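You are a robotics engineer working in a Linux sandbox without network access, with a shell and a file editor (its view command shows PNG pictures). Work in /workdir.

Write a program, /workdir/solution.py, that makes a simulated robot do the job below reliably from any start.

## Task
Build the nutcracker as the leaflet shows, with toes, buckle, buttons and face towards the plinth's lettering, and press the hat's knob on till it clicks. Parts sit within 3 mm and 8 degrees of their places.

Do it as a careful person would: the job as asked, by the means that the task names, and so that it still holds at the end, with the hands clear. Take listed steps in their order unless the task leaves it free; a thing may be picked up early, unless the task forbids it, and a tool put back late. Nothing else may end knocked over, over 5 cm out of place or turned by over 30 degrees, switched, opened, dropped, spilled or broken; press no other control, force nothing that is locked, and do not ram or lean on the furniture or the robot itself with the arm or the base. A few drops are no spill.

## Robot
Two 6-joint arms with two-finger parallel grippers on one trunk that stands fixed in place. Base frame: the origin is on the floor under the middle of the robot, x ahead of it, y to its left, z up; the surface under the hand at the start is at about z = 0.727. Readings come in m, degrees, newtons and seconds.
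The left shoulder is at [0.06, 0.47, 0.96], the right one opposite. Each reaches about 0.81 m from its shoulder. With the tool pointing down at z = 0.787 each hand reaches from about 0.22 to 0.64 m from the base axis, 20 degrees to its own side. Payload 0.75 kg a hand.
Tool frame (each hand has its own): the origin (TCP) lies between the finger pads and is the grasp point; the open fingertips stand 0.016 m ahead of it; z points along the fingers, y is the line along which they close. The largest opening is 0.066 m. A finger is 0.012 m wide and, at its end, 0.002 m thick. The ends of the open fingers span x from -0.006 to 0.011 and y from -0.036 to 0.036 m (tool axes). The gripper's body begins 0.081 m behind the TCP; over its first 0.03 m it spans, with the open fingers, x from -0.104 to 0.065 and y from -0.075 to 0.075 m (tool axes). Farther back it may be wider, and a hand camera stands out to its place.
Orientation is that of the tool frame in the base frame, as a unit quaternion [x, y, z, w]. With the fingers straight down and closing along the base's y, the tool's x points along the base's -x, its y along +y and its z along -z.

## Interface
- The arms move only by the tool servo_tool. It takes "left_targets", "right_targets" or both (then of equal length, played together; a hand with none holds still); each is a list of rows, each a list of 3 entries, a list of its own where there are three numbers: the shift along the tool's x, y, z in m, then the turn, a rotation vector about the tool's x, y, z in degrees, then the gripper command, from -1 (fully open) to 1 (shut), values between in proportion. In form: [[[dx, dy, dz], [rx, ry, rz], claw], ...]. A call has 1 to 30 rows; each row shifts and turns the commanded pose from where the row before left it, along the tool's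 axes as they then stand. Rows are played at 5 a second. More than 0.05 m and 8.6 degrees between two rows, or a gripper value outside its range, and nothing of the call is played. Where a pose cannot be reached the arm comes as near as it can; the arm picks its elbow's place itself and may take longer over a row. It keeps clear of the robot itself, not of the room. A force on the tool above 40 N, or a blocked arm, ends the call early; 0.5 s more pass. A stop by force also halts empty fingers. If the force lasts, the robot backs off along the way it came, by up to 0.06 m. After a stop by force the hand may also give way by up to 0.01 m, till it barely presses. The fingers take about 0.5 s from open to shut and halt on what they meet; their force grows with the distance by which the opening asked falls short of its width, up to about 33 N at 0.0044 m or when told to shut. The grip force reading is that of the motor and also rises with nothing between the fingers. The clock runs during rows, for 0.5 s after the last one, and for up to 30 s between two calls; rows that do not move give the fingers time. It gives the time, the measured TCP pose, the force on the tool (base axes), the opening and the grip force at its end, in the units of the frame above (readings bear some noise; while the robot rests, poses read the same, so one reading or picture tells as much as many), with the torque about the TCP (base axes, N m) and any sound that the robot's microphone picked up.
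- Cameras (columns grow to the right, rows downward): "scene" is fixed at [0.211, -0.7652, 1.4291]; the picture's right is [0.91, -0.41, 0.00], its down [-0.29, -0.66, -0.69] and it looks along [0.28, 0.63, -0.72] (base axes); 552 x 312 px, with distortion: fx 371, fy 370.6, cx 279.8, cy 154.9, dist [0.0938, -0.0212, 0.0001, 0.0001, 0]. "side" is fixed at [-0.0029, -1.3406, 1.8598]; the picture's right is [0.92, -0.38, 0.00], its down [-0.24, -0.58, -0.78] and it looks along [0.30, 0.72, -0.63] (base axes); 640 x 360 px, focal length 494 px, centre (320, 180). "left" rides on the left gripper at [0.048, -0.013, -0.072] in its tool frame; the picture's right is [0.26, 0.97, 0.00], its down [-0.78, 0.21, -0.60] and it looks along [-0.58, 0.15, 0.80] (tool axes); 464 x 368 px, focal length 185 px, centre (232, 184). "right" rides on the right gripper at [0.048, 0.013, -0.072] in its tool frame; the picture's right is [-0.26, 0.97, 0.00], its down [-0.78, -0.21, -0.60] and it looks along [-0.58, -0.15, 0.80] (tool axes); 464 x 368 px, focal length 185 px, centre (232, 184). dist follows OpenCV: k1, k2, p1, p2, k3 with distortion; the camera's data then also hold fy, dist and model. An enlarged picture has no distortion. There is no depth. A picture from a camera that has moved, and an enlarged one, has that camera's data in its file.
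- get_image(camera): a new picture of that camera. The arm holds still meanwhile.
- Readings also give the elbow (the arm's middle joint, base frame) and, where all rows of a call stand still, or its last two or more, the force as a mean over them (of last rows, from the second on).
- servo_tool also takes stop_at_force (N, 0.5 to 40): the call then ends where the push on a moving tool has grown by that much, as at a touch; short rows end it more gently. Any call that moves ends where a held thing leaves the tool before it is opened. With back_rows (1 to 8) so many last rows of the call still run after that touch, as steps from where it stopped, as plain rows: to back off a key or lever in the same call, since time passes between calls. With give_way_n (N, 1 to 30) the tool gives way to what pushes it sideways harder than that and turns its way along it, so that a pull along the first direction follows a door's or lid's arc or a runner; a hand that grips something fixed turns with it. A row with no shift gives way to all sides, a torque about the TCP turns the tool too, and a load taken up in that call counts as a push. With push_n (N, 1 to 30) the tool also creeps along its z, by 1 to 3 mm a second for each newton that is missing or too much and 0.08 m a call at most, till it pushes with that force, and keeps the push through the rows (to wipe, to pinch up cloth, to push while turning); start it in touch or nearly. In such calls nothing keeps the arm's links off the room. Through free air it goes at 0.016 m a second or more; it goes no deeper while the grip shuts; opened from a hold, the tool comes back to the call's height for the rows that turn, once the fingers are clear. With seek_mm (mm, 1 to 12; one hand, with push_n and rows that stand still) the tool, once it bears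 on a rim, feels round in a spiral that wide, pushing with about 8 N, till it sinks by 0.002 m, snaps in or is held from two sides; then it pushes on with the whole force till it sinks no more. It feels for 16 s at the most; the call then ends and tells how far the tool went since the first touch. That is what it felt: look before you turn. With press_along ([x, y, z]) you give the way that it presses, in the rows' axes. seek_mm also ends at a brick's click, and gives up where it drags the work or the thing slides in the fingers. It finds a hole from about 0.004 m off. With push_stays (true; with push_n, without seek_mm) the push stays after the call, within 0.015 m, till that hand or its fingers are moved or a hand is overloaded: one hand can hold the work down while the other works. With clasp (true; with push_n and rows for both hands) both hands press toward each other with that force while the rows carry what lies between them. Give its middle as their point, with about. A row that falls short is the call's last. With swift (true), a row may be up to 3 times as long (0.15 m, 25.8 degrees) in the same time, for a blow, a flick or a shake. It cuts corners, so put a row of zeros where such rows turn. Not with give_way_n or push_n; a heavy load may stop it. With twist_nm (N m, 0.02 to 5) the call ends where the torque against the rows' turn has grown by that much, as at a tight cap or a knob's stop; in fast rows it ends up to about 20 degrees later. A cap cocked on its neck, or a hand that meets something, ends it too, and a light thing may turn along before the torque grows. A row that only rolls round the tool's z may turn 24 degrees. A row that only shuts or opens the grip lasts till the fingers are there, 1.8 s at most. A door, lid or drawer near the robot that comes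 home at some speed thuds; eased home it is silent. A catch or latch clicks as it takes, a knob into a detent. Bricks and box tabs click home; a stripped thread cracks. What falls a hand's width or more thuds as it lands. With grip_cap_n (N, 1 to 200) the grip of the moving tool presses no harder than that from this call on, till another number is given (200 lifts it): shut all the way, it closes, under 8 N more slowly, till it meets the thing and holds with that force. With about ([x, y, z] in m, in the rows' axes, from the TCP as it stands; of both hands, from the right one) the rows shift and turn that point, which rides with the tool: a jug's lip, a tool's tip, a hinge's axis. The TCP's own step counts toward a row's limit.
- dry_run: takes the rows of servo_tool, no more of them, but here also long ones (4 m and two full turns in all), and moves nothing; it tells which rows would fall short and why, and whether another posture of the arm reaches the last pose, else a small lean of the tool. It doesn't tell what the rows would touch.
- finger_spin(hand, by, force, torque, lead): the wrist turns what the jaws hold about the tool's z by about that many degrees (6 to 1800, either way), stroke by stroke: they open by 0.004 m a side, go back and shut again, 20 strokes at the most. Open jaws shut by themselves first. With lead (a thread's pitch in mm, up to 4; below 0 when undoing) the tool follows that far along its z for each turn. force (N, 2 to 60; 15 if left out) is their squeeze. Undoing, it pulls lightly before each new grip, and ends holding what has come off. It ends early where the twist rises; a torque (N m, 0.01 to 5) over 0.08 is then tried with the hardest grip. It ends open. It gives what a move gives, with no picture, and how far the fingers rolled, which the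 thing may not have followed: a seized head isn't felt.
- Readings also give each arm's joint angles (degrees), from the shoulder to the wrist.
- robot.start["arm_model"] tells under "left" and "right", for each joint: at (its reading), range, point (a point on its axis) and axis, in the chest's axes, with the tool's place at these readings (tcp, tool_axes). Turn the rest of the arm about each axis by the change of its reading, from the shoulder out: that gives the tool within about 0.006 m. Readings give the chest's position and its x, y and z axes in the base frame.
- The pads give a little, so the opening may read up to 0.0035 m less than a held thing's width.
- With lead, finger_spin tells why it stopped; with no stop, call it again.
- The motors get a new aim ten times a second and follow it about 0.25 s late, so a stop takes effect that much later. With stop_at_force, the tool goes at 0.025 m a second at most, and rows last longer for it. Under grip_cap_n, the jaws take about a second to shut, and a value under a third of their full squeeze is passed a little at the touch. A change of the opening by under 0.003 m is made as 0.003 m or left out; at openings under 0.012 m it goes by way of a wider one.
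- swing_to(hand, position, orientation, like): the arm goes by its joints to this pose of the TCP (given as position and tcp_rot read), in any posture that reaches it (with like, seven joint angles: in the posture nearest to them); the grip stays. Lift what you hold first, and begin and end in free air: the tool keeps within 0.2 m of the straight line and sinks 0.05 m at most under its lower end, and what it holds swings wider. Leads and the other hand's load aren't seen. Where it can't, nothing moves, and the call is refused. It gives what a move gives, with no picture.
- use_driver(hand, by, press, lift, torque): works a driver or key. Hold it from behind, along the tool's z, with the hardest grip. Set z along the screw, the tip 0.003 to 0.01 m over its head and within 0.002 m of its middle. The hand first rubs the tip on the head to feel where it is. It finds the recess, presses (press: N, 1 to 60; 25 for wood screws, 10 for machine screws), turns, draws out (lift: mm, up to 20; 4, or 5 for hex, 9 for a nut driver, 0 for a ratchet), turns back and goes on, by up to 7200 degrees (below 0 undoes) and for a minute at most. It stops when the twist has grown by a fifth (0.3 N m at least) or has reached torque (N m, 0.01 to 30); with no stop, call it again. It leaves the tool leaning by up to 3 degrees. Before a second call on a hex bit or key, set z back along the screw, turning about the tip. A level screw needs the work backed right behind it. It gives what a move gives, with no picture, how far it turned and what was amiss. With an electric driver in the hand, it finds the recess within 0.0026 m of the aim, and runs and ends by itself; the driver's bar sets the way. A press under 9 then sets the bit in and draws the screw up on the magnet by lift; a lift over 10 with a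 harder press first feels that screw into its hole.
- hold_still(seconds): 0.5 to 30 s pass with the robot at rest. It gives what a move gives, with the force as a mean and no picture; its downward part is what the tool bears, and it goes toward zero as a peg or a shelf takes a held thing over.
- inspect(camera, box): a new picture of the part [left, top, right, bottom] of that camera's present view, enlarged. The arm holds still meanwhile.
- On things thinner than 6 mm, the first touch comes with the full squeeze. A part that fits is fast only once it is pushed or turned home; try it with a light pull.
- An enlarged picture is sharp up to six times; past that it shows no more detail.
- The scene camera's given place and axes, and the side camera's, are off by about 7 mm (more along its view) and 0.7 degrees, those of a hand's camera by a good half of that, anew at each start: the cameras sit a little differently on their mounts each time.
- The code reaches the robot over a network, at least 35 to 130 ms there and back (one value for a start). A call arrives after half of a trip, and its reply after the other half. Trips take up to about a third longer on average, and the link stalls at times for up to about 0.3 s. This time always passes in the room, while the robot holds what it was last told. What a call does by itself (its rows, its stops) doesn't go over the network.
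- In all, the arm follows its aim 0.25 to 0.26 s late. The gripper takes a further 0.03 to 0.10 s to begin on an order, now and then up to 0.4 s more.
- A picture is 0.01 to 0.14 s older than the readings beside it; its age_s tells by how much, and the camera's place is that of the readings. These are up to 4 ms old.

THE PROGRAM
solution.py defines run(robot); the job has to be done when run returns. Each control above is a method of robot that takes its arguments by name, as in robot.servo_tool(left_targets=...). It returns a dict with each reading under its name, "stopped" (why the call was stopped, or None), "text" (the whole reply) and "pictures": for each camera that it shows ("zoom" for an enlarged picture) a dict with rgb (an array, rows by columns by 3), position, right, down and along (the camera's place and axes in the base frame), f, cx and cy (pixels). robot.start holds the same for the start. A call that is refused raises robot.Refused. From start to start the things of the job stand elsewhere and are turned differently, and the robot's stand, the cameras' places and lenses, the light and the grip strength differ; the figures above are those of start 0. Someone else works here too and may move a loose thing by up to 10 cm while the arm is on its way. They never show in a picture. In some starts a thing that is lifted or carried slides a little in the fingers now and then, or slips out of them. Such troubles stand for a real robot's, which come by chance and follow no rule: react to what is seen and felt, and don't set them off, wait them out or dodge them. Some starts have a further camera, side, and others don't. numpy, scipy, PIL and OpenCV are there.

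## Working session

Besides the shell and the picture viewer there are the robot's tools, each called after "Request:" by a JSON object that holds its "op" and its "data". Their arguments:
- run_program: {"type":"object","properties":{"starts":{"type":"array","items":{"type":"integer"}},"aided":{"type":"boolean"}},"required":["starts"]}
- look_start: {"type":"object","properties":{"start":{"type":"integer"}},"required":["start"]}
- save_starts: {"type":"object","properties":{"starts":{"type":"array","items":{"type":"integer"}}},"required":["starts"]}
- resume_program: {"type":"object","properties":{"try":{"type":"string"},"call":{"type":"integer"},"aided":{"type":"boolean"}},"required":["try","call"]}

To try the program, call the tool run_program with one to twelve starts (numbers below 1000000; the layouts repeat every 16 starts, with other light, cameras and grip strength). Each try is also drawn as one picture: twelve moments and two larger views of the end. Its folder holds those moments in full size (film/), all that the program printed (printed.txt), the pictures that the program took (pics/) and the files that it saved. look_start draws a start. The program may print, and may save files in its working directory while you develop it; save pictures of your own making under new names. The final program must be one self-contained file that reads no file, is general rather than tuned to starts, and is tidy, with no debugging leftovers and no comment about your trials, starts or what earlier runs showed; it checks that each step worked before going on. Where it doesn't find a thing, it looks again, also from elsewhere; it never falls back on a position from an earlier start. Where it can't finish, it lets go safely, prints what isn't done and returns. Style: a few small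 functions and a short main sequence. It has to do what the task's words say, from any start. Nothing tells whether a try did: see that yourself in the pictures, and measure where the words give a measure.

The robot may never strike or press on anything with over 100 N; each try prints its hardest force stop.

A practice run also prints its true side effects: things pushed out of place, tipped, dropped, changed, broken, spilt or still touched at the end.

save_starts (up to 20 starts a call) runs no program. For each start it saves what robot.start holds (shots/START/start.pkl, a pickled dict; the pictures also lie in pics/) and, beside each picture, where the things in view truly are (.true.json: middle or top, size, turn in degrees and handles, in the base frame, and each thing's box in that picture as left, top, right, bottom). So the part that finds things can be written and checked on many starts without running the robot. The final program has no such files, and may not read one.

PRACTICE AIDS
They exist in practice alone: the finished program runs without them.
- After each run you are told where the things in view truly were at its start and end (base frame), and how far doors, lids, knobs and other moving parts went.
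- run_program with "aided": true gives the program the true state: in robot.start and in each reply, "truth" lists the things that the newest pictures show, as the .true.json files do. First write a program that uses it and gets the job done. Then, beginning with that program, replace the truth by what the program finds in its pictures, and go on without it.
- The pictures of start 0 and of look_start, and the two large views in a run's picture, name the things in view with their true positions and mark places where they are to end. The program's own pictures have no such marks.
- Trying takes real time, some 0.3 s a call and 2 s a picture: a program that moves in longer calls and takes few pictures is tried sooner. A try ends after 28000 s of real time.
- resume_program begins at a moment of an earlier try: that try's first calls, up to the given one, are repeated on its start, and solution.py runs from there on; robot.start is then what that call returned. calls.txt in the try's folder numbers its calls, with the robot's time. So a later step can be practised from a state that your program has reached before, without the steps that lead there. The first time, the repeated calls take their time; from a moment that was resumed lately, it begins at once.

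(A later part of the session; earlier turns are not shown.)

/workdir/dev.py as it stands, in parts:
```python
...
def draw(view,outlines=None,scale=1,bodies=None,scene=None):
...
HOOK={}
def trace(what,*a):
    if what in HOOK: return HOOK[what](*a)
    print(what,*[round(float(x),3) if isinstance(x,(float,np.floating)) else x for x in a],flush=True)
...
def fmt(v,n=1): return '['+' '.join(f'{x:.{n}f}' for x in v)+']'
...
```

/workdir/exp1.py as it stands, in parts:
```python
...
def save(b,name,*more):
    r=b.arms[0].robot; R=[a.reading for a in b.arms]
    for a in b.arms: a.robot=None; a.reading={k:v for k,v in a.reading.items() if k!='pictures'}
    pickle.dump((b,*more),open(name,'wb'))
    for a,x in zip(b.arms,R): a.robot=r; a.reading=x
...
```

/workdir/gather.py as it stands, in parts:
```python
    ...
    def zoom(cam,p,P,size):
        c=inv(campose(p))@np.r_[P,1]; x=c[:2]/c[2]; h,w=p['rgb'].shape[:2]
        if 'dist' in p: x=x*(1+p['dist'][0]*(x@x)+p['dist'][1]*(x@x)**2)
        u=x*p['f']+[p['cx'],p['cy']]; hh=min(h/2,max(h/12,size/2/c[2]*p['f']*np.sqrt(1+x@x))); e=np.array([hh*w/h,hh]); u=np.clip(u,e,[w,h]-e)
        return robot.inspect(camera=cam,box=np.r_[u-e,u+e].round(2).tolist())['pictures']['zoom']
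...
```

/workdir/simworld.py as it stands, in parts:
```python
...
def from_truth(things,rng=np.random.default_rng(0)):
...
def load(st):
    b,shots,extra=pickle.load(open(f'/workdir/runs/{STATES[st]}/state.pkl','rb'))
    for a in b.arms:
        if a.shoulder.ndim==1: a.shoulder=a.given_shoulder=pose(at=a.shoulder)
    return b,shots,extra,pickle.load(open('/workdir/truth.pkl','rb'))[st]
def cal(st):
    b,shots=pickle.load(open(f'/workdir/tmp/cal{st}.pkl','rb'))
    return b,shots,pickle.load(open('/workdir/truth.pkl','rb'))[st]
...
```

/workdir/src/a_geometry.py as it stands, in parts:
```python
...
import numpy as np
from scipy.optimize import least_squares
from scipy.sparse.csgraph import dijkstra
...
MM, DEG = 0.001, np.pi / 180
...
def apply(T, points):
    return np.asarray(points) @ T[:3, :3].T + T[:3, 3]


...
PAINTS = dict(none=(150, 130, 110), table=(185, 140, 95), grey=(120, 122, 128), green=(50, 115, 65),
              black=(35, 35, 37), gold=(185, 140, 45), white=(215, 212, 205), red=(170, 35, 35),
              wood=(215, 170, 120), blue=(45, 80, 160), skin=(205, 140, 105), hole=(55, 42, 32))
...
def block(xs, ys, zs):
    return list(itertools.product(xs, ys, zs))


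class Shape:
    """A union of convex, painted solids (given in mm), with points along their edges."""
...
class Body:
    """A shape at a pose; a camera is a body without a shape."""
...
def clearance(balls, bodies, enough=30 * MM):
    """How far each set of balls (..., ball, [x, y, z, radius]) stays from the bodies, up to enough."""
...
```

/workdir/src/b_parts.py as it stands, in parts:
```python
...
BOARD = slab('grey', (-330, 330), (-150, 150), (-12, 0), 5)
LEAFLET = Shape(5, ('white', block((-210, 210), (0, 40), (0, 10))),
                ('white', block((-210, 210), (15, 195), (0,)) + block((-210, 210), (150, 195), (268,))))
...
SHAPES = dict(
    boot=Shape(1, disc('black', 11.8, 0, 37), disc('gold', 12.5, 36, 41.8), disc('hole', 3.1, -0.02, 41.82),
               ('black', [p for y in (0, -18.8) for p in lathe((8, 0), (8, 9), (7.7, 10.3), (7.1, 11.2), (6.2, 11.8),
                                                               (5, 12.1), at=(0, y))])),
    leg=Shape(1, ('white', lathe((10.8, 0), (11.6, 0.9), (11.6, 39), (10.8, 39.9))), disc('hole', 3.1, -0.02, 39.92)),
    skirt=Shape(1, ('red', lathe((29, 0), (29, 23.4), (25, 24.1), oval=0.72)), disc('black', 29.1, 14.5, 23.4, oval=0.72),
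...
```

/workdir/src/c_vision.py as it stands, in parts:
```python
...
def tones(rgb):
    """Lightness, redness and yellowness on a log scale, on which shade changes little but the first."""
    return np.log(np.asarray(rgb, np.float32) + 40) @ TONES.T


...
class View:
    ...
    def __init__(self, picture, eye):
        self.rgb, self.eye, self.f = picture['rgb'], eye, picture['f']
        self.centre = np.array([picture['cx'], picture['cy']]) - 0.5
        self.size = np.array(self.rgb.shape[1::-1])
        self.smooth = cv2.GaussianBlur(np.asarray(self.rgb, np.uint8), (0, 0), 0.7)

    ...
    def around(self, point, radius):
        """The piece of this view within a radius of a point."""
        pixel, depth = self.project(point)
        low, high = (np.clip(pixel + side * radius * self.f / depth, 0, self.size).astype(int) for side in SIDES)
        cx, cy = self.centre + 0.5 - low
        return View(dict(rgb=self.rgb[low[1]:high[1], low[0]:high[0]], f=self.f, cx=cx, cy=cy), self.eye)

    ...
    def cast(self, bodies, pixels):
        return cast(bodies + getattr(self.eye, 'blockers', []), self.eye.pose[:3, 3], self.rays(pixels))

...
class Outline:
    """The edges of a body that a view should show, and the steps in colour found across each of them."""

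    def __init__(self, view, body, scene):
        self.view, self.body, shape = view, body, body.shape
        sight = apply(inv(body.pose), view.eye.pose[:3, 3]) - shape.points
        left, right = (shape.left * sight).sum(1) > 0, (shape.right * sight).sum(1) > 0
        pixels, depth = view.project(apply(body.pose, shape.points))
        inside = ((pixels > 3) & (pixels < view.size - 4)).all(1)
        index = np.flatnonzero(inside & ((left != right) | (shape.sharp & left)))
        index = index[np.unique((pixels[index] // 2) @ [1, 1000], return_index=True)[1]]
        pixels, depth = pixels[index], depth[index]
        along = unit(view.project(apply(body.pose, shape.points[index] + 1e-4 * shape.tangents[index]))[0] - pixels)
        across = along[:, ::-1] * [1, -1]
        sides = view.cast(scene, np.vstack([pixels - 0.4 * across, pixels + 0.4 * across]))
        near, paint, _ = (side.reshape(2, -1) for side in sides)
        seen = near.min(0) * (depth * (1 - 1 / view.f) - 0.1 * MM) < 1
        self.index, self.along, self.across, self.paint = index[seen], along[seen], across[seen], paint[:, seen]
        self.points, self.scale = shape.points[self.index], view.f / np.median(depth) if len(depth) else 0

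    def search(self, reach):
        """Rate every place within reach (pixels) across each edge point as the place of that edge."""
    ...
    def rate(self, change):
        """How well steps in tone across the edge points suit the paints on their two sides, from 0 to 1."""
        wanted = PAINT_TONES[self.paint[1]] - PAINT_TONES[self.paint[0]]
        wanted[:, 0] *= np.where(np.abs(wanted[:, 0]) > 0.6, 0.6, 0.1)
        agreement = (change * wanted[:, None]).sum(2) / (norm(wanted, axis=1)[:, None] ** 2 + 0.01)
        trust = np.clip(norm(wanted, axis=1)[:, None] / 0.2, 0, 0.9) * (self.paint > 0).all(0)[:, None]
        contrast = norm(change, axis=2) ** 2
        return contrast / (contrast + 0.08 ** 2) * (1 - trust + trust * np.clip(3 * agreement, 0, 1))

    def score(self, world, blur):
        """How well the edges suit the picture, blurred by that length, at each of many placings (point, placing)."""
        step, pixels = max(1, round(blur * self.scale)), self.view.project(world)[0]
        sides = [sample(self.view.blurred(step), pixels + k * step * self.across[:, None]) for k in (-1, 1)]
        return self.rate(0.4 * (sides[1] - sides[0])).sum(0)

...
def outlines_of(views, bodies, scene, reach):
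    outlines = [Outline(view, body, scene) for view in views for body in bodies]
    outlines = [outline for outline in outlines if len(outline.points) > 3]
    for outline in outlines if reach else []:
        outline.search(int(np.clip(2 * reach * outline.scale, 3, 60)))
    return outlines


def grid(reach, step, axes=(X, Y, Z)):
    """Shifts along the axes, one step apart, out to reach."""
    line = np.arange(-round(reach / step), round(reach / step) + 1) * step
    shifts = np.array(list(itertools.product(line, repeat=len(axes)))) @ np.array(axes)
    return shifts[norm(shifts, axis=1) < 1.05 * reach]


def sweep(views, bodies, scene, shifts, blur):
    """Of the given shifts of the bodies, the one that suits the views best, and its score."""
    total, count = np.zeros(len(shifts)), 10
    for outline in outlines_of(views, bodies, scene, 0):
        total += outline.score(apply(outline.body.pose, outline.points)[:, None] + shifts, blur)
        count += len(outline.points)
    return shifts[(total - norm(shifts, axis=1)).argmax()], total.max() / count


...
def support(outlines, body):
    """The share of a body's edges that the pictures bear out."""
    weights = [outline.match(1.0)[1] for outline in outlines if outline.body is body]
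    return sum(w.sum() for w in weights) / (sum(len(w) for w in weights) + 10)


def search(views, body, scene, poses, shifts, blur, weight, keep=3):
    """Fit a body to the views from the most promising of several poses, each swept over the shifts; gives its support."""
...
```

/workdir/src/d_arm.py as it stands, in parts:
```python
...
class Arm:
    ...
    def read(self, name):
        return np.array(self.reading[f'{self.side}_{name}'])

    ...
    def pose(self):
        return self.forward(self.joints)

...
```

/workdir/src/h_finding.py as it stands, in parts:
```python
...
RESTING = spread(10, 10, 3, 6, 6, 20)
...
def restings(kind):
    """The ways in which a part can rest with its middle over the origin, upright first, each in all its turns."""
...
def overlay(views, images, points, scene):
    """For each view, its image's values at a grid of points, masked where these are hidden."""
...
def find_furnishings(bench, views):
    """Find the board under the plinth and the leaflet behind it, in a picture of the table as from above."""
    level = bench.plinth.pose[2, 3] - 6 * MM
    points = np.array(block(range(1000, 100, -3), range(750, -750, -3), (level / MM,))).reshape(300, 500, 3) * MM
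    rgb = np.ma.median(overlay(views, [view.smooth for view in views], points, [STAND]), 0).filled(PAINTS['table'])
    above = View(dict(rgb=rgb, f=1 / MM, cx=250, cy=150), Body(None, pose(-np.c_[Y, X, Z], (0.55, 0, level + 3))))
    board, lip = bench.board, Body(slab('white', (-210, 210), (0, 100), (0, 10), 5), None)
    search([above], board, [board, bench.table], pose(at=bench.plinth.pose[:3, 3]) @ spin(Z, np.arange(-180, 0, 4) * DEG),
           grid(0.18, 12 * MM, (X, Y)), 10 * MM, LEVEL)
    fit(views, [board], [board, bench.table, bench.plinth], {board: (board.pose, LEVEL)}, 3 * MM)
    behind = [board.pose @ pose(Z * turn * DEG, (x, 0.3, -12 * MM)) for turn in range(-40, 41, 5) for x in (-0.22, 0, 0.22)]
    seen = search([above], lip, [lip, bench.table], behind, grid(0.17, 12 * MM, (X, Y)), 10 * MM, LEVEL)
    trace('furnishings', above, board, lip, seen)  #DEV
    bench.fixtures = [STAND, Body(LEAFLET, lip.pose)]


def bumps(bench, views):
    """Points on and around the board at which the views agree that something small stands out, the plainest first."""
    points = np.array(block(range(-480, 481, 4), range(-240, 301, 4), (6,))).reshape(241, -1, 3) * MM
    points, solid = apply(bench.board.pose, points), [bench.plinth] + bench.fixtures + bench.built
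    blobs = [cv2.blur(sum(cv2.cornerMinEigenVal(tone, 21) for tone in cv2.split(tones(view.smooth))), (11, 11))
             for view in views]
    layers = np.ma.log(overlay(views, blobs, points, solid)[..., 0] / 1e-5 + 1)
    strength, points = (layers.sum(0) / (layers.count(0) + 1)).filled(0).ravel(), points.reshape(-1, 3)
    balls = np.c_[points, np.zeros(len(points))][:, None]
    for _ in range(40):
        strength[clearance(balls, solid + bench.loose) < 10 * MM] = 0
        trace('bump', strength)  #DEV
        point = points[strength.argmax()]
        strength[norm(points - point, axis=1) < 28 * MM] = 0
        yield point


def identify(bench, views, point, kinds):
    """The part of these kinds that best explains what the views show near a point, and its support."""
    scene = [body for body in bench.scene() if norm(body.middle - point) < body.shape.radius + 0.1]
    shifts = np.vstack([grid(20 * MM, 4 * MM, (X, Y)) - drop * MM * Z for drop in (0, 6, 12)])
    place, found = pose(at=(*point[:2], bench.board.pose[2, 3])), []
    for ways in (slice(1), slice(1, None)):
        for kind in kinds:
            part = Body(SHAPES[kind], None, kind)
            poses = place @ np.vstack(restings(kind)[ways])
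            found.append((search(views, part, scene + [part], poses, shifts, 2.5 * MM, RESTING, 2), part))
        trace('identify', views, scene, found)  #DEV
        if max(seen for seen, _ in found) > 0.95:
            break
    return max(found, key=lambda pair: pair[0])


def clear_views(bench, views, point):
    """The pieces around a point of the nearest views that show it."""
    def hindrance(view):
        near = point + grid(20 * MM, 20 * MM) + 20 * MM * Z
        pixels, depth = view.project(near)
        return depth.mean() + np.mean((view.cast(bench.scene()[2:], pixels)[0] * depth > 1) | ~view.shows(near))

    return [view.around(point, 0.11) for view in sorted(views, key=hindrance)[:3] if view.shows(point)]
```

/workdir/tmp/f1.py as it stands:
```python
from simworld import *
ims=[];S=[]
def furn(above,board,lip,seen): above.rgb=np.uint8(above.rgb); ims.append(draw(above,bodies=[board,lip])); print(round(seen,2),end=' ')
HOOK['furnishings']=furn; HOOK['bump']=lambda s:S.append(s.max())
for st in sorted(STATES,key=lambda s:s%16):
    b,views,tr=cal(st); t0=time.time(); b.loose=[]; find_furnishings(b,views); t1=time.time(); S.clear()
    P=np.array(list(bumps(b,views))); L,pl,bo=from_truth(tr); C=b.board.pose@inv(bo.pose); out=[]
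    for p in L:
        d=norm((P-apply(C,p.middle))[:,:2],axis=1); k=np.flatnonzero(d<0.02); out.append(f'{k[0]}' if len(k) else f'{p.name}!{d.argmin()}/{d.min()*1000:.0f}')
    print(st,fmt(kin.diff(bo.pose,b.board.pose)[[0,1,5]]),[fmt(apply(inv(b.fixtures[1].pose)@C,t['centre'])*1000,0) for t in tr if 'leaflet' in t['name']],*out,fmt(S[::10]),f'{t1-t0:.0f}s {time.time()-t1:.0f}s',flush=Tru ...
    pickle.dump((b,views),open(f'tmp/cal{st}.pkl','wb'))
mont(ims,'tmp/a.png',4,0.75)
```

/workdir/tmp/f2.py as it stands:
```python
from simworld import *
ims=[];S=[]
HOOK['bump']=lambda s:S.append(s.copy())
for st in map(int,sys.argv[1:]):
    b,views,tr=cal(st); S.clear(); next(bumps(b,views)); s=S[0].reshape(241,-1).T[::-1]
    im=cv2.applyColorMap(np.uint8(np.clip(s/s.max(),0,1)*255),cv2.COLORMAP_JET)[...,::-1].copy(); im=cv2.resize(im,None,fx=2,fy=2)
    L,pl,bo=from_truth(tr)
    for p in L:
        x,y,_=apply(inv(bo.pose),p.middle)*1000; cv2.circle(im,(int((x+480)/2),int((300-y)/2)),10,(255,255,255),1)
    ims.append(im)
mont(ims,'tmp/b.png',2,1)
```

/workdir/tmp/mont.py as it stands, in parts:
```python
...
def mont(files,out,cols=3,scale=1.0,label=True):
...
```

View /workdir/tmp/a.png

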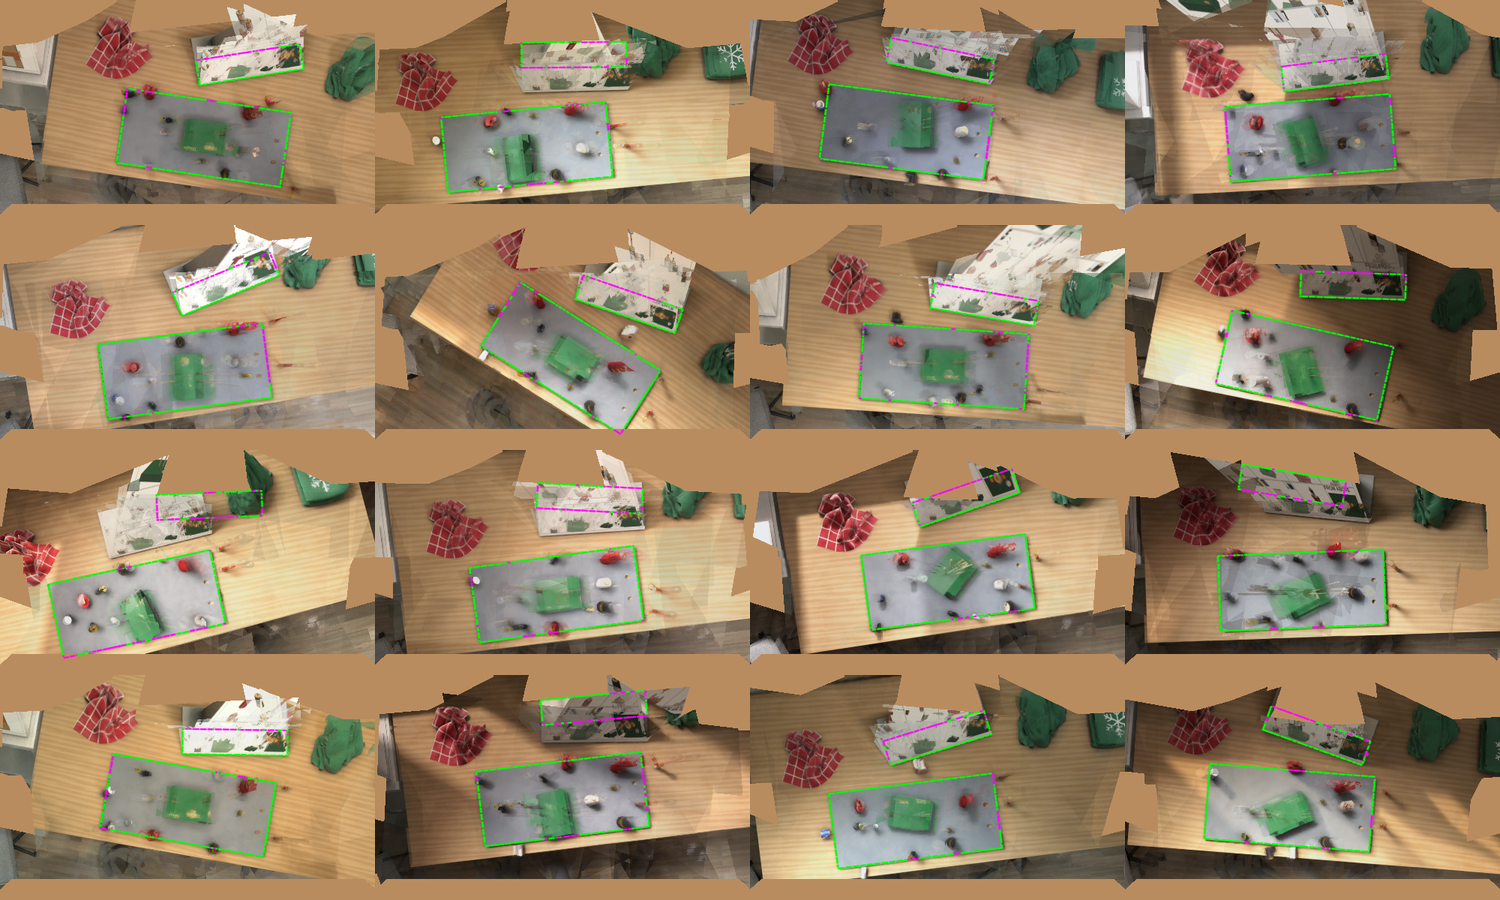

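View /workdir/tmp/b.png

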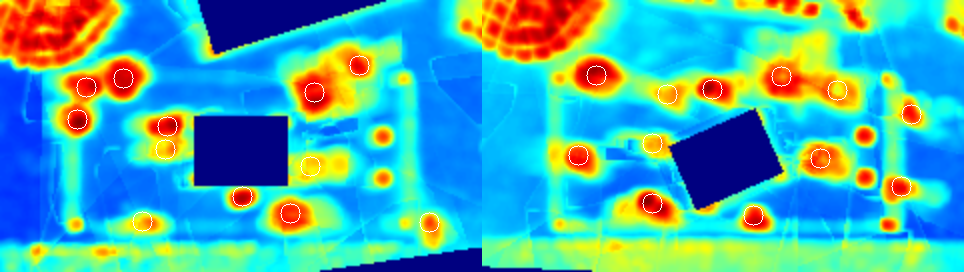

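```bash
cd /workdir && ./py - <<'E'
p='src/h_finding.py'; s=open(p).read()
s=s.replace("""    rgb = np.ma.median(overlay(views, [view.smooth for view in views], points, [STAND]), 0).filled(PAINTS['table'])
""","""    rgb = np.ma.median(overlay(views, [view.smooth for view in views], points, [STAND]), 0)
    rgb = rgb.data[tuple(ndimage.distance_transform_edt(rgb.mask[..., 0], return_indices=True)[1])]
""")
a=s.index("def bumps"); b=s.index("def identify")
s=s[:a]+'''def bumps(bench, views):
    """Points on and around the board at which the views agree that something small stands out, the plainest first."""
    points = np.array(block(range(-520, 521, 4), range(-240, 301, 4), (6,))).reshape(261, -1, 3) * MM
    points, solid = apply(bench.board.pose, points), [bench.plinth] + bench.fixtures + bench.built
    blobs = [cv2.blur(sum(cv2.cornerMinEigenVal(colour, 21) for colour in cv2.split(view.smooth)), (11, 11))
             for view in views]
    layers = np.ma.log(overlay(views, blobs, points, solid)[..., 0] / 3e-5 + 1)
    strength = ndimage.gaussian_filter((layers.sum(0) / (layers.count(0) + 0.5)).filled(0), 1)
    strength -= 0.7 * ndimage.grey_opening(strength, 20)
    trace('bump', strength)  #DEV
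    peaks = (strength == ndimage.maximum_filter(strength, 7)) & (strength > 0.7)
    return points[peaks][np.argsort(-strength[peaks])][:45]


'''+s[b:]
open(p,'w').write(s)
p='src/a_geometry.py'; s=open(p).read()
s=s.replace("from scipy.optimize","from scipy import ndimage\nfrom scipy.optimize")
open(p,'w').write(s)
E
sed -i 's/,fmt(S\[::10\])/,len(P)/' tmp/f1.py; ./py tmp/f1.py
```

```text
0.51 0 [1.2 -3.1 -0.4] [] 8 20 15 14 9 26 30 27 29 11 5 2 45 2s 0s
0.17 1 [-5.9 0.3 -0.7] ['[-158 1 132]'] 8 1 19 20 5 chest!4/23 9 10 21 hat!24/20 2 0 45 2s 0s
0.46 18 [5.1 -2.6 -0.4] [] 0 7 9 13 14 chest!12/23 16 20 23 hat!22/25 4 3 45 2s 0s
0.5 19 [11.9 4.8 0.5] ['[-0 98 132]'] 10 4 2 22 9 chest!24/25 8 6 13 12 7 0 45 2s 0s
0.53 4 [2.6 -4.3 -0.5] ['[-1 99 133]'] 4 10 11 13 14 22 7 12 40 16 2 15 45 2s 0s
0.52 5 [-4.1 -3.6 -0.2] [] 18 24 8 5 15 chest!28/29 14 7 head!31/21 22 2 0 45 2s 0s
0.48 22 [2.6 -5.9 -0.7] [] 13 16 1 11 8 chest!19/27 20 21 30 hat!28/22 3 12 45 2s 0s
0.54 23 [-1.1 5.2 0.3] [] 2 6 3 13 5 chest!42/22 21 33 head!15/20 hat!4/26 0 1 45 2s 0s
0.52 24 [3.3 0.9 0.1] [] 1 4 0 3 5 chest!40/21 15 9 22 29 8 11 45 2s 0s
0.51 25 [1.6 1.3 -0.3] [] 4 17 10 15 24 chest!23/25 11 3 head!19/23 16 8 7 45 2s 0s
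0.47 26 [-6.1 -1.0 -0.6] [] 7 20 11 0 3 chest!23/21 18 1 8 12 2 5 45 2s 0s
0.28 27 [-5.7 6.5 0.3] [] 3 14 2 19 8 chest!31/27 4 12 head!23/22 hat!17/20 13 0 45 2s 0s
0.54 28 [1.9 -3.9 -0.1] ['[-3 98 133]'] 6 14 4 10 12 chest!32/24 17 13 head!21/23 15 3 8 45 2s 0s
0.17 29 [1.4 -4.3 -0.2] [] 4 6 9 0 skirt!12/24 20 25 8 13 14 5 2 45 2s 0s
0.43 30 [3.5 -1.2 0.1] [] 0 13 7 5 11 chest!26/94 16 30 head!18/25 14 2 10 45 2s 0s
0.49 31 [-3.0 -0.8 -0.5] [] 1 6 5 9 skirt!15/23 33 28 19 25 hat!24/21 0 7 45 2s 0s
```

```bash
cd /workdir && sed -i 's/next(bumps(b,views)); s=S\[0\].reshape(241,-1).T\[::-1\]/P=bumps(b,views); s=S[0].T[::-1]/; s/(x+480)/(x+520)/; s/^    ims.append(im)/    for x,y,_ in apply(inv(b.board.pose),P)*1000: cv2.circle(im,(int((x+520)\/2),int((300-y)\/2)),2,(0,0,0),-1)\n    ims.append(im)/' tmp/f2.py && ./py tmp/f2.py 30 4 && ./py -c "
from PIL import Image
a=Image.open('tmp/a.png'); b=Image.open('tmp/b.png'); w,h=375,225; o=Image.new('RGB',(1125,h+b.height)); o.paste(b,(0,h))
for i,k in enumerate((1,11,13)): o.paste(a.crop((k%4*w,k//4*h,k%4*w+w,k//4*h+h)),(i*w,0))
o.save('tmp/c.png')"
```

```text
(no output)
```

View /workdir/tmp/c.png

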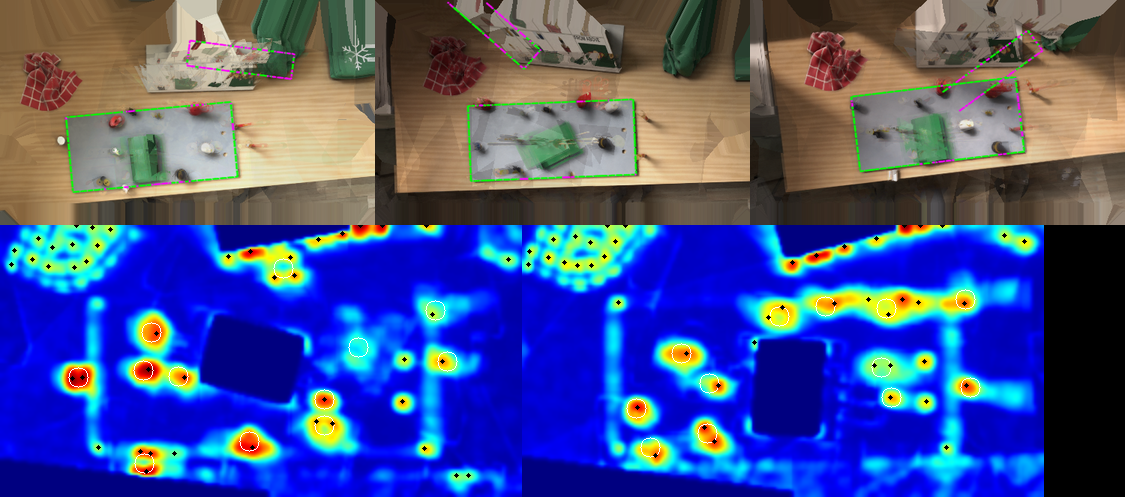

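```bash
cd /workdir && cat > tmp/f3.py <<'E'
from simworld import *
HOOK['furnishings']=lambda *a:globals().update(A=a)
for st in (1,29,0):
    b,views,tr=cal(st); find_furnishings(b,views); above,board,lip,seen=A; R=[]
    for turn in range(-40,41,5):
        for x in (-.22,0,.22):
            lip.pose=board.pose@pose(Z*turn*DEG,(x,.3,-.012)); sh,sc=sweep([above],[lip],[lip,b.table],grid(0.17,12*MM,(X,Y)),10*MM)
            R.append((round(sc,2),turn,fmt(apply(inv(board.pose),lip.pose[:3,3]+sh)*1000,0)))
    o=Outline(above,lip,[lip,b.table]); print(st,sorted(R)[::-1][:5],np.unique(o.paint,return_counts=True))
E
./py tmp/f3.py | sed 's/np.float64//g'
```

```text
1 [((0.18), -10, '[373 262 -12]'), ((0.18), -20, '[363 287 -12]'), ((0.18), -25, '[364 299 -12]'), ((0.16), -15, '[362 275 -12]'), ((0.15), -5, '[219 288 -12]')] (array([1, 6]), array([181, 181]))
29 [((0.17), 30, '[248 127 -12]'), ((0.17), 20, '[285 135 -12]'), ((0.16), 25, '[260 126 -12]'), ((0.15), 15, '[273 137 -12]'), ((0.15), -5, '[149 212 -12]')] (array([1, 6]), array([153, 151]))
0 [((0.3), 15, '[152 266 -12]'), ((0.27), 20, '[152 266 -12]'), ((0.27), 15, '[151 262 -12]'), ((0.25), 20, '[151 262 -12]'), ((0.17), 10, '[149 273 -12]')] (array([1, 6]), array([172, 172]))
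```

```bash
cd /workdir && ./py - <<'E'
p='src/h_finding.py'; s=open(p).read()
s=s.replace("""    rgb = rgb.data[tuple(ndimage.distance_transform_edt(rgb.mask[..., 0], return_indices=True)[1])]
""","""    rgb = rgb.data[tuple(ndimage.distance_transform_edt(rgb.mask[..., 0], return_indices=True)[1])]
    warmth = np.clip(np.log((rgb[..., :1] + 10) / (rgb[..., 2:] + 10)), 0.15, 0.8)
    rgb = 150 + warmth * [80, 0, -80]
""")
s=s.replace("ndimage.grey_opening(strength, 20)","ndimage.grey_opening(strength, 32)").replace(".filled(0), 1)",".filled(0), 2)")
s=s.replace("shifts = np.vstack([grid(20 * MM, 4 * MM,","shifts = np.vstack([grid(24 * MM, 4 * MM,")
open(p,'w').write(s)
p='src/b_parts.py'; s=open(p).read()
s=s.replace("block((-210, 210), (0, 40), (0, 10))","block((-215, 215), (-5, 40), (0, 22))").replace("LEAFLET = Shape(5,","LEAFLET = Shape(1000,")
open(p,'w').write(s)
E
./py tmp/f1.py
cat > tmp/f4.py <<'E'
from simworld import *
HOOK['bump']=HOOK['identify']=lambda *a:globals().update(A=a)
for st in map(int,sys.argv[1:]):
    b,views,tr=cal(st); t0=time.time(); L,pl,bo=from_truth(tr); C=b.board.pose@inv(bo.pose); out=[]; false=[]
    for p in bumps(b,views):
        q=min(L,key=lambda q:norm((apply(C,q.middle)-p)[:2])); d=norm((apply(C,q.middle)-p)[:2])
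        seen,part=identify(b,clear_views(b,views,p),p,list(SHAPES)); F=A[2]
        ok=lambda x:x.name==q.name and norm(x.middle-apply(C,q.middle))<0.008
        if d<0.035: w=max([(s,x.name) for s,x in F if not ok(x)]); out.append(f'{q.name} {max([s for s,x in F if ok(x)]+[0])*100:.0f}/{w[1][:2]}{w[0]*100:.0f}')
        else: false.append((round(seen*100),part.name[:2]))
    print(st,*sorted(out),'|',*[f'{n}{s}' for s,n in sorted(false)[::-1][:5]],f'{time.time()-t0:.0f}s',flush=True)
E
(./py tmp/f4.py 5 31 > tmp/o1.txt 2>&1 & ./py tmp/f4.py 29 30 > tmp/o2.txt 2>&1; wait); cat tmp/o1.txt tmp/o2.txt
```

```text
0.46 0 [1.2 -3.1 -0.4] [] 4 5 3 8 1 7 arm!15/28 10 12 6 0 2 45 2s 0s
0.37 1 [-5.9 0.3 -0.7] ['[23 97 132]'] 4 3 9 13 2 chest!0/23 6 10 16 11 5 1 45 2s 0s
0.37 18 [5.1 -2.6 -0.4] [] 0 4 3 16 5 chest!6/23 9 14 12 hat!7/25 1 2 45 2s 0s
0.43 19 [12.0 2.3 0.5] ['[-1 100 131]'] 11 3 0 15 9 chest!5/25 10 6 7 4 2 1 45 2s 0s
0.42 4 [2.6 -4.3 -0.5] ['[2 101 133]'] 3 10 6 leg!11/24 2 chest!0/36 9 8 15 4 5 13 45 2s 0s
0.46 5 [-4.1 -3.6 -0.2] [] 13 18 9 2 8 chest!11/25 10 7 14 hat!6/22 0 1 45 2s 0s
0.4 22 [2.6 -5.9 -0.7] [] 2 8 0 9 3 chest!7/27 10 12 15 11 1 5 45 2s 0s
0.46 23 [-1.1 5.1 0.3] [] 3 6 5 leg!2/58 2 chest!17/23 13 23 head!7/20 hat!4/26 1 0 45 2s 0s
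0.43 24 [3.3 0.9 0.1] [] 1 4 0 11 3 chest!15/21 12 8 14 6 7 2 45 2s 0s
0.44 25 [1.6 1.3 -0.3] [] 0 14 4 leg!11/22 8 chest!13/24 6 2 head!12/23 9 1 3 45 2s 0s
0.41 26 [-6.1 -1.0 -0.6] [] 8 12 4 2 0 13 14 6 11 9 1 7 45 2s 0s
0.42 27 [-5.7 6.4 0.3] [] 0 11 1 12 3 chest!15/24 4 10 head!14/22 6 5 2 45 2s 0s
0.47 28 [1.9 -3.9 -0.1] ['[-3 100 133]'] 1 6 2 8 5 chest!11/24 9 7 14 3 0 4 45 2s 0s
0.41 29 [1.4 -4.3 -0.2] [] 1 5 7 0 2 18 13 12 10 6 4 11 45 2s 0s
0.39 30 [3.5 -1.2 0.1] [] 0 11 2 7 5 21 12 20 head!6/22 8 1 3 45 2s 0s
0.43 31 [-3.0 -0.8 -0.5] [] 1 5 3 6 4 chest!11/24 18 10 8 hat!9/22 0 12 45 2s 0s
Still running in the background as job /tmp/bash_jobs.1000/711fcefbb472 (pid 4968).
```

```bash
cd /workdir && cat tmp/o1.txt tmp/o2.txt; kill -- -$(cat /tmp/bash_jobs.1000/711fcefbb472/pid); cat > tmp/f5.py <<'E'
from simworld import *
import cProfile,pstats
HOOK['bump']=HOOK['identify']=lambda *a:globals().update(A=a)
b,views,tr=cal(31); p=bumps(b,views)[3]
cProfile.run('identify(b,clear_views(b,views,p),p,list(SHAPES))','tmp/prof'); pstats.Stats('tmp/prof').sort_stats('cumtime').print_stats(16)
E
./py tmp/f5.py | tail -20 | cut -c1-130
```

```text
   ncalls  tottime  percall  cumtime  percall filename:lineno(function)
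        1    0.000    0.000   11.007   11.007 {built-in method builtins.exec}
        1    0.000    0.000   11.007   11.007 <string>:1(<module>)
        1    0.001    0.001   11.001   11.001 /workdir/src/h_finding.py:66(identify)
       18    0.006    0.000   10.984    0.610 /workdir/src/c_vision.py:208(search)
      532    0.787    0.001    9.965    0.019 /workdir/src/c_vision.py:183(sweep)
     1596    0.863    0.001    6.691    0.004 /workdir/src/c_vision.py:115(score)
     1875    0.595    0.000    3.109    0.002 /workdir/src/c_vision.py:106(rate)
      625    0.008    0.000    2.972    0.005 /workdir/src/c_vision.py:168(outlines_of)
   112810    2.893    0.000    2.893    0.000 {method 'reduce' of 'numpy.ufunc' objects}
     1875    0.380    0.000    2.852    0.002 /workdir/src/c_vision.py:77(__init__)
     9092    1.832    0.000    1.832    0.000 /workdir/src/c_vision.py:58(project)
     1885    0.008    0.000    1.606    0.001 /workdir/src/c_vision.py:66(cast)
    10755    0.007    0.000    1.411    0.000 {method 'sum' of 'numpy.ndarray' objects}
     1885    0.841    0.000    1.371    0.001 /workdir/src/a_geometry.py:129(cast)
```

```bash
cd /workdir && ./py - <<'E'
p='src/c_vision.py'; s=open(p).read()
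s=s.replace("def __init__(self, view, body, scene):","def __init__(self, view, body, scene, spacing=0.0):")
s=s.replace("""        index = index[np.unique((pixels[index] // 2) @ [1, 1000], return_index=True)[1]]
""","""        self.scale = view.f / depth[index].mean() if len(index) else 0
        index = index[np.unique((pixels[index] // max(2, spacing * self.scale)) @ [1, 1000], return_index=True)[1]]
""")
s=s.replace("""        self.points, self.scale = shape.points[self.index], view.f / np.median(depth) if len(depth) else 0
""","""        self.points = shape.points[self.index]
""")
s=s.replace("""        agreement = (change * wanted[:, None]).sum(2) / (norm(wanted, axis=1)[:, None] ** 2 + 0.01)
""","""        agreement = (change @ wanted[..., None])[..., 0] / (norm(wanted, axis=1)[:, None] ** 2 + 0.01)
""").replace("contrast = norm(change, axis=2) ** 2","contrast = change ** 2 @ np.ones(3, np.float32)")
s=s.replace("""    outlines = [outline for outline in outlines if len(outline.points) > 3]
    for outline in outlines if reach else []:""","""    outlines = [outline for outline in outlines if len(outline.points) > 3]
    for outline in outlines:""")
s=s.replace("""    for outline in outlines_of(views, bodies, scene, 0):
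        total += outline.score(apply(outline.body.pose, outline.points)[:, None] + shifts, blur)
        count += len(outline.points)
""","""    for outline in (Outline(view, body, scene, 2 * blur) for view in views for body in bodies):
        if len(outline.points):
            total += outline.score(apply(outline.body.pose, outline.points)[:, None] + shifts, blur)
            count += len(outline.points)
""")
open(p,'w').write(s)
p='src/h_finding.py'; s=open(p).read()
a=s.index("def identify"); b=s.index("def clear_views")
s=s[:a]+'''def try_kind(bench, views, point, kind, ways):
    """A part of that kind, resting in one of the ways, as it best explains the views near a point; and its support."""
    part, place = Body(SHAPES[kind], None, kind), pose(at=(*point[:2], bench.board.pose[2, 3]))
    scene = [body for body in bench.scene() if clearance(np.r_[point, 0][None], [body], 0.1) < 0.08] + [part]
    size = part.shape.radius
    shifts = grid(12 * MM + 0.45 * size, 2.5 * MM + 0.06 * size, (X, Y))
    shifts = np.vstack([shifts - drop * MM * Z for drop in (0, 6, 12)])
    return search(views, part, scene, place @ np.vstack(ways), shifts, 1.5 * MM + 0.04 * size, RESTING, 2), part


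'''+s[b:]
open(p,'w').write(s)
E
cat > tmp/f4.py <<'E'
from simworld import *
HOOK['bump']=lambda *a:0
for st in map(int,sys.argv[1:]):
    b,views,tr=cal(st); t0=time.time(); L,pl,bo=from_truth(tr); C=b.board.pose@inv(bo.pose); out=[]; false=[]; ALL=[]
    lying={q.name for q in L if q.pose[2,2]<.5}|{'knob'}
    for p in bumps(b,views)[:26]:
        q=min(L,key=lambda q:norm((apply(C,q.middle)-p)[:2])); d=norm((apply(C,q.middle)-p)[:2]); V=clear_views(b,views,p)
        F=[try_kind(b,V,p,k,restings(k)[:1]) for k in SHAPES]+[try_kind(b,V,p,k,restings(k)[1:]) for k in lying]
        ok=lambda x:x.name==q.name and norm(x.middle-apply(C,q.middle))<0.008 and abs(abs(x.pose[2,2])-q.pose[2,2])<.4
        ALL.append((p,[(s,x.name,x.pose,ok(x)) for s,x in F]))
        if d<0.04: w=max([(s,x.name) for s,x in F if not ok(x)]); out.append(f'{q.name} {max([s for s,x in F if ok(x)]+[0])*100:.0f}/{w[1][:2]}{w[0]*100:.0f}')
        else: s,x=max(F,key=lambda f:f[0]); false.append((round(s*100),x.name[:2]))
    pickle.dump(ALL,open(f'tmp/hyp{st}.pkl','wb'))
    print(st,*sorted(out),'|',*[f'{n}{s}' for s,n in sorted(false)[::-1][:4]],f'{time.time()-t0:.0f}s',flush=True)
E
(timeout 500 ./py tmp/f4.py 5 31 4 > tmp/o1.txt 2>&1 & timeout 500 ./py tmp/f4.py 29 30 18 > tmp/o2.txt 2>&1; wait); cat tmp/o1.txt tmp/o2.txt
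```

```text
5 arm 0/ar56 arm 72/kn47 boot 68/le33 boot 69/le44 boot 74/le45 chest 73/he34 chest 73/le34 drum 57/kn35 hat 55/he29 head 0/he52 head 0/he53 head 0/he63 knob 61/kn41 leg 0/le73 leg 66/bo26 leg 76/le38 skirt 74/le37 | kn59 kn56 bo55 ch48 50s
31 arm 71/kn44 arm 73/kn41 boot 67/le43 boot 74/le52 chest 68/he35 drum 45/kn36 hat 52/he28 hat 53/le26 hat 53/le31 head 58/le37 knob 81/kn47 leg 55/bo26 leg 56/kn41 leg 64/bo28 skirt 0/le32 | le60 kn47 kn47 le44 48s
4 arm 0/kn38 arm 70/kn41 boot 0/bo59 boot 70/le45 boot 70/le46 chest 72/le26 drum 0/dr33 hat 54/he35 head 57/le29 head 63/ha31 knob 80/bo24 leg 63/kn28 leg 72/bo30 skirt 72/he38 | kn54 kn46 kn38 kn38 31s
29 arm 72/kn44 arm 77/kn37 boot 67/le44 boot 81/le54 chest 76/kn43 drum 42/bo31 hat 59/le35 hat 60/he31 head 36/le29 knob 76/kn35 leg 64/kn28 leg 69/kn23 leg 70/bo30 leg 70/bo32 skirt 70/ha37 | ch76 kn63 le47 le44 32s
30 arm 71/kn48 arm 72/kn40 boot 64/le43 boot 78/le45 chest 72/le34 chest 73/le36 chest 75/le38 drum 50/le45 hat 61/he39 hat 61/he48 head 53/le37 head 55/le37 knob 65/kn56 leg 52/kn23 leg 52/kn26 leg 66/bo28 skirt 71/he43 | kn63 le56 le56 le56 56s
18 arm 66/kn51 arm 67/kn46 boot 58/kn31 boot 60/le49 chest 70/he28 drum 47/kn31 hat 57/he37 hat 58/he36 head 54/ha30 head 65/le33 knob 69/kn45 leg 70/bo26 leg 82/bo31 skirt 78/he35 | kn62 kn40 kn39 kn33 46s
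```

```bash
cd /workdir && cat > tmp/f6.py <<'E'
from simworld import *
D=collections.defaultdict(list); ims=[]
for st in (5,31,4,29,30,18):
    b,views,tr=cal(st); L,pl,bo=from_truth(tr); C=b.board.pose@inv(bo.pose)
    for p,F in pickle.load(open(f'tmp/hyp{st}.pkl','rb')):
        s,k,T,ok=max(F,key=lambda f:f[0]); x=Body(SHAPES[k],T,k); V=clear_views(b,views,p); sc=b.scene()+[x]
        q=min(L,key=lambda q:norm((apply(C,q.middle)-p)[:2])); d=norm((apply(C,q.middle)-p)[:2])
        if d<.04 and (st,q.name) in ((31,'skirt'),(4,'drum'),(29,'head'),(29,'drum'),(30,'drum'),(31,'hat')) and (st,q.name) not in D:
            D[st,q.name]=0; ims+=[cv2.resize(draw(v.around(x.middle,.05),bodies=[x],scene=sc,scale=2),(200,200)) for v in V]
        if ok:
            for v in V:
                px=np.array(list(itertools.product(range(0,v.size[0],2),range(0,v.size[1],2)))); _,paint,wh=v.cast(sc,px); t=tones(v.smooth[px[:,1],px[:,0]])
                for n,i in PAINT.items(): D[n].append(t[(paint==i)&((wh==len(sc)-1)|(wh<2))])
for n in PAINT:
    t=np.vstack(D[n])
    if len(t): print(n,len(t),fmt(PAINT_TONES[PAINT[n]],2),*[fmt(x,2) for x in np.percentile(t,[10,50,90],axis=0).T])
mont(ims,'tmp/a.png',6,1)
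E
./py tmp/f6.py
```

```text
none 3173 [5.14 0.11 0.14] [4.59 5.00 5.23] [0.00 0.16 0.28] [-0.03 0.18 0.29]
table 838087 [5.20 0.22 0.32] [4.52 5.10 5.45] [0.05 0.15 0.21] [0.09 0.23 0.29]
grey 1372059 [5.09 -0.01 -0.03] [4.90 5.19 5.41] [-0.05 -0.00 0.03] [-0.06 -0.02 0.02]
black 16477 [4.32 0.00 -0.02] [4.24 4.61 5.05] [-0.01 0.03 0.13] [-0.04 0.01 0.15]
gold 14038 [5.11 0.22 0.69] [4.63 5.04 5.47] [0.01 0.17 0.28] [0.12 0.46 0.62]
white 16699 [5.53 0.01 0.03] [5.08 5.54 5.65] [-0.01 0.00 0.06] [-0.00 0.01 0.08]
red 40446 [4.63 1.03 0.41] [4.33 4.73 5.19] [0.32 0.65 0.95] [0.14 0.28 0.39]
wood 21639 [5.35 0.19 0.30] [5.05 5.52 5.61] [0.00 0.02 0.21] [0.00 0.11 0.26]
blue 2480 [4.79 -0.34 -0.55] [4.40 4.89 5.41] [-0.19 -0.04 0.07] [-0.32 -0.13 0.03]
skin 1839 [5.24 0.31 0.30] [4.77 5.13 5.49] [-0.00 0.10 0.21] [0.02 0.10 0.21]
hole 586 [4.42 0.15 0.16] [4.15 4.82 5.42] [0.00 0.10 0.22] [0.01 0.19 0.50]
```

View /workdir/tmp/a.png

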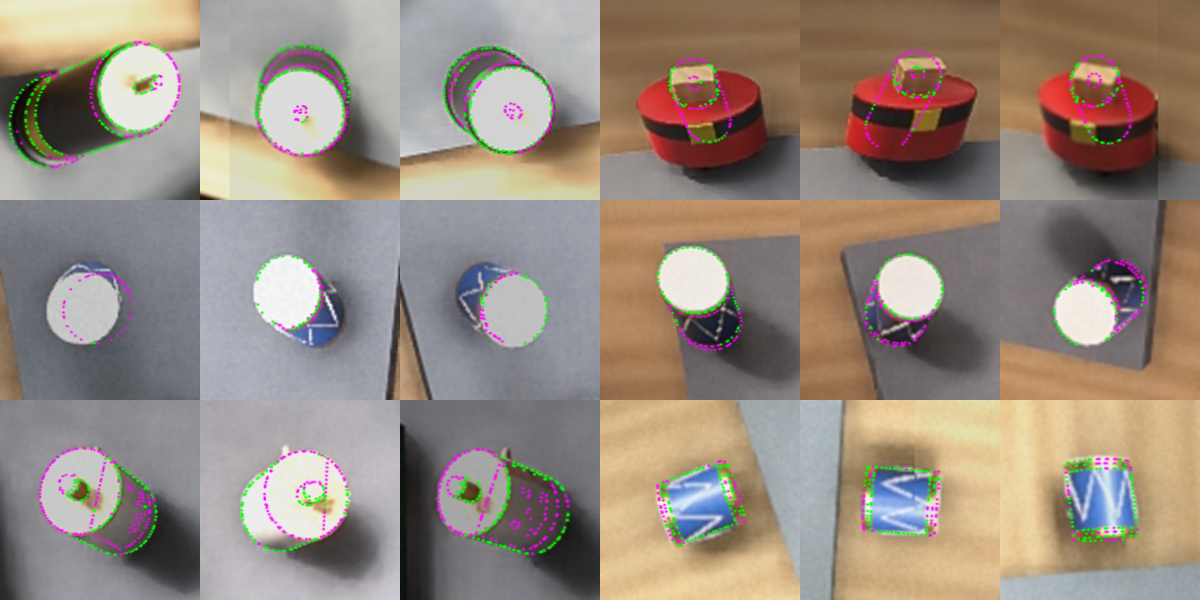

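```bash
cd /workdir && grep -n "drum" runs/018_start4/printed.txt | cut -c1-60; N=$(grep -o "^obs[0-9]* drum" runs/018_start4/printed.txt | sed -n 2,3p | sed 's/obs//; s/ drum//'); ./py - $N <<'E'
from simworld import *
F=sorted(glob.glob('runs/018_start4/pics/*zoom.png'))
mont(F[-15:-11],'tmp/a.png',4,0.7)
E
```

```text
239:plan drum:L40(4.0) rest
240:obs67 drum:0.60 [2.2 0.2 1.6 -0.9 0.0 -0.0]
241:obs68 drum:0.54 [0.0 0.5 0.2 -0.2 0.0 -0.0]
243:obs69 drum:0.48 [-0.3 -0.2 0.4 0.1 0.0 -0.0]
244:plan drum:R30f(0.9) home
245:obs70 drum:0.16 [-3.9 1.0 -2.8 1.2 3.0 -3.2]
246:obs71 drum:0.18 [1.3 0.0 -0.0 -0.3 -2.2 -0.5]
248:obs72 drum:0.22 [-0.3 -0.2 -0.6 0.5 -1.7 -0.0]
249:obs73 drum:0.54 [-1.2 -0.9 1.1 -0.9 2.0 0.0] plinth:0.78
250:obs74 drum:0.52 [0.1 0.0 -0.2 -0.2 0.0 0.0] plinth:0.78 
263:obs75 drum:0.52 [-0.5 -0.8 1.0 -0.8 -0.3 0.0] plinth:0.6
264:PLACED drum [0.4 -0.5 2.5 -0.7 -0.1 0.1] t 1158.7
```

View /workdir/tmp/a.png

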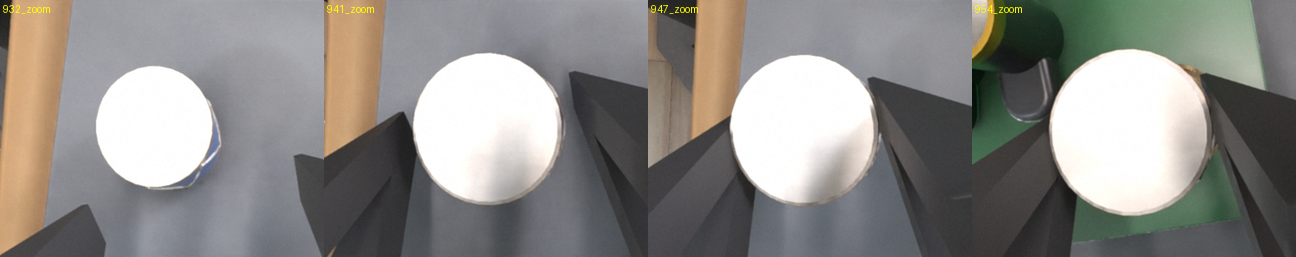

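```bash
cd /workdir && ./py - <<'E'
from simworld import *
F=sorted(glob.glob('runs/018_start4/pics/*zoom.png'))
mont([F[-11],F[-3],np.array(__import__('PIL.Image').Image.open('runs/018_start4/obs074.jpg'))[:368,464:]],'tmp/a.png',3,0.9)
E
grep -h -A12 '"blue drum"' shots/4/pics/*scene.true.json | tr -d ' \n' | cut -c1-300
```

```text
{"time_s":0.0,"things":[{"name":"greenplinth","centre":[0.393,0.0,0.806],"size":[0.17,0.12,0.125],"yaw":3.0,"tilt":0,"foot_top_z":[0.743,0.868],"box":[229,149,304,220]},{"name":"blackboot","centre":[0.277,0.145,0.764],"size":[0.025,0.039,0.042],"yaw":130.0,"tilt":0,"foot_top_z":[0.743,0.785],"box":[
```

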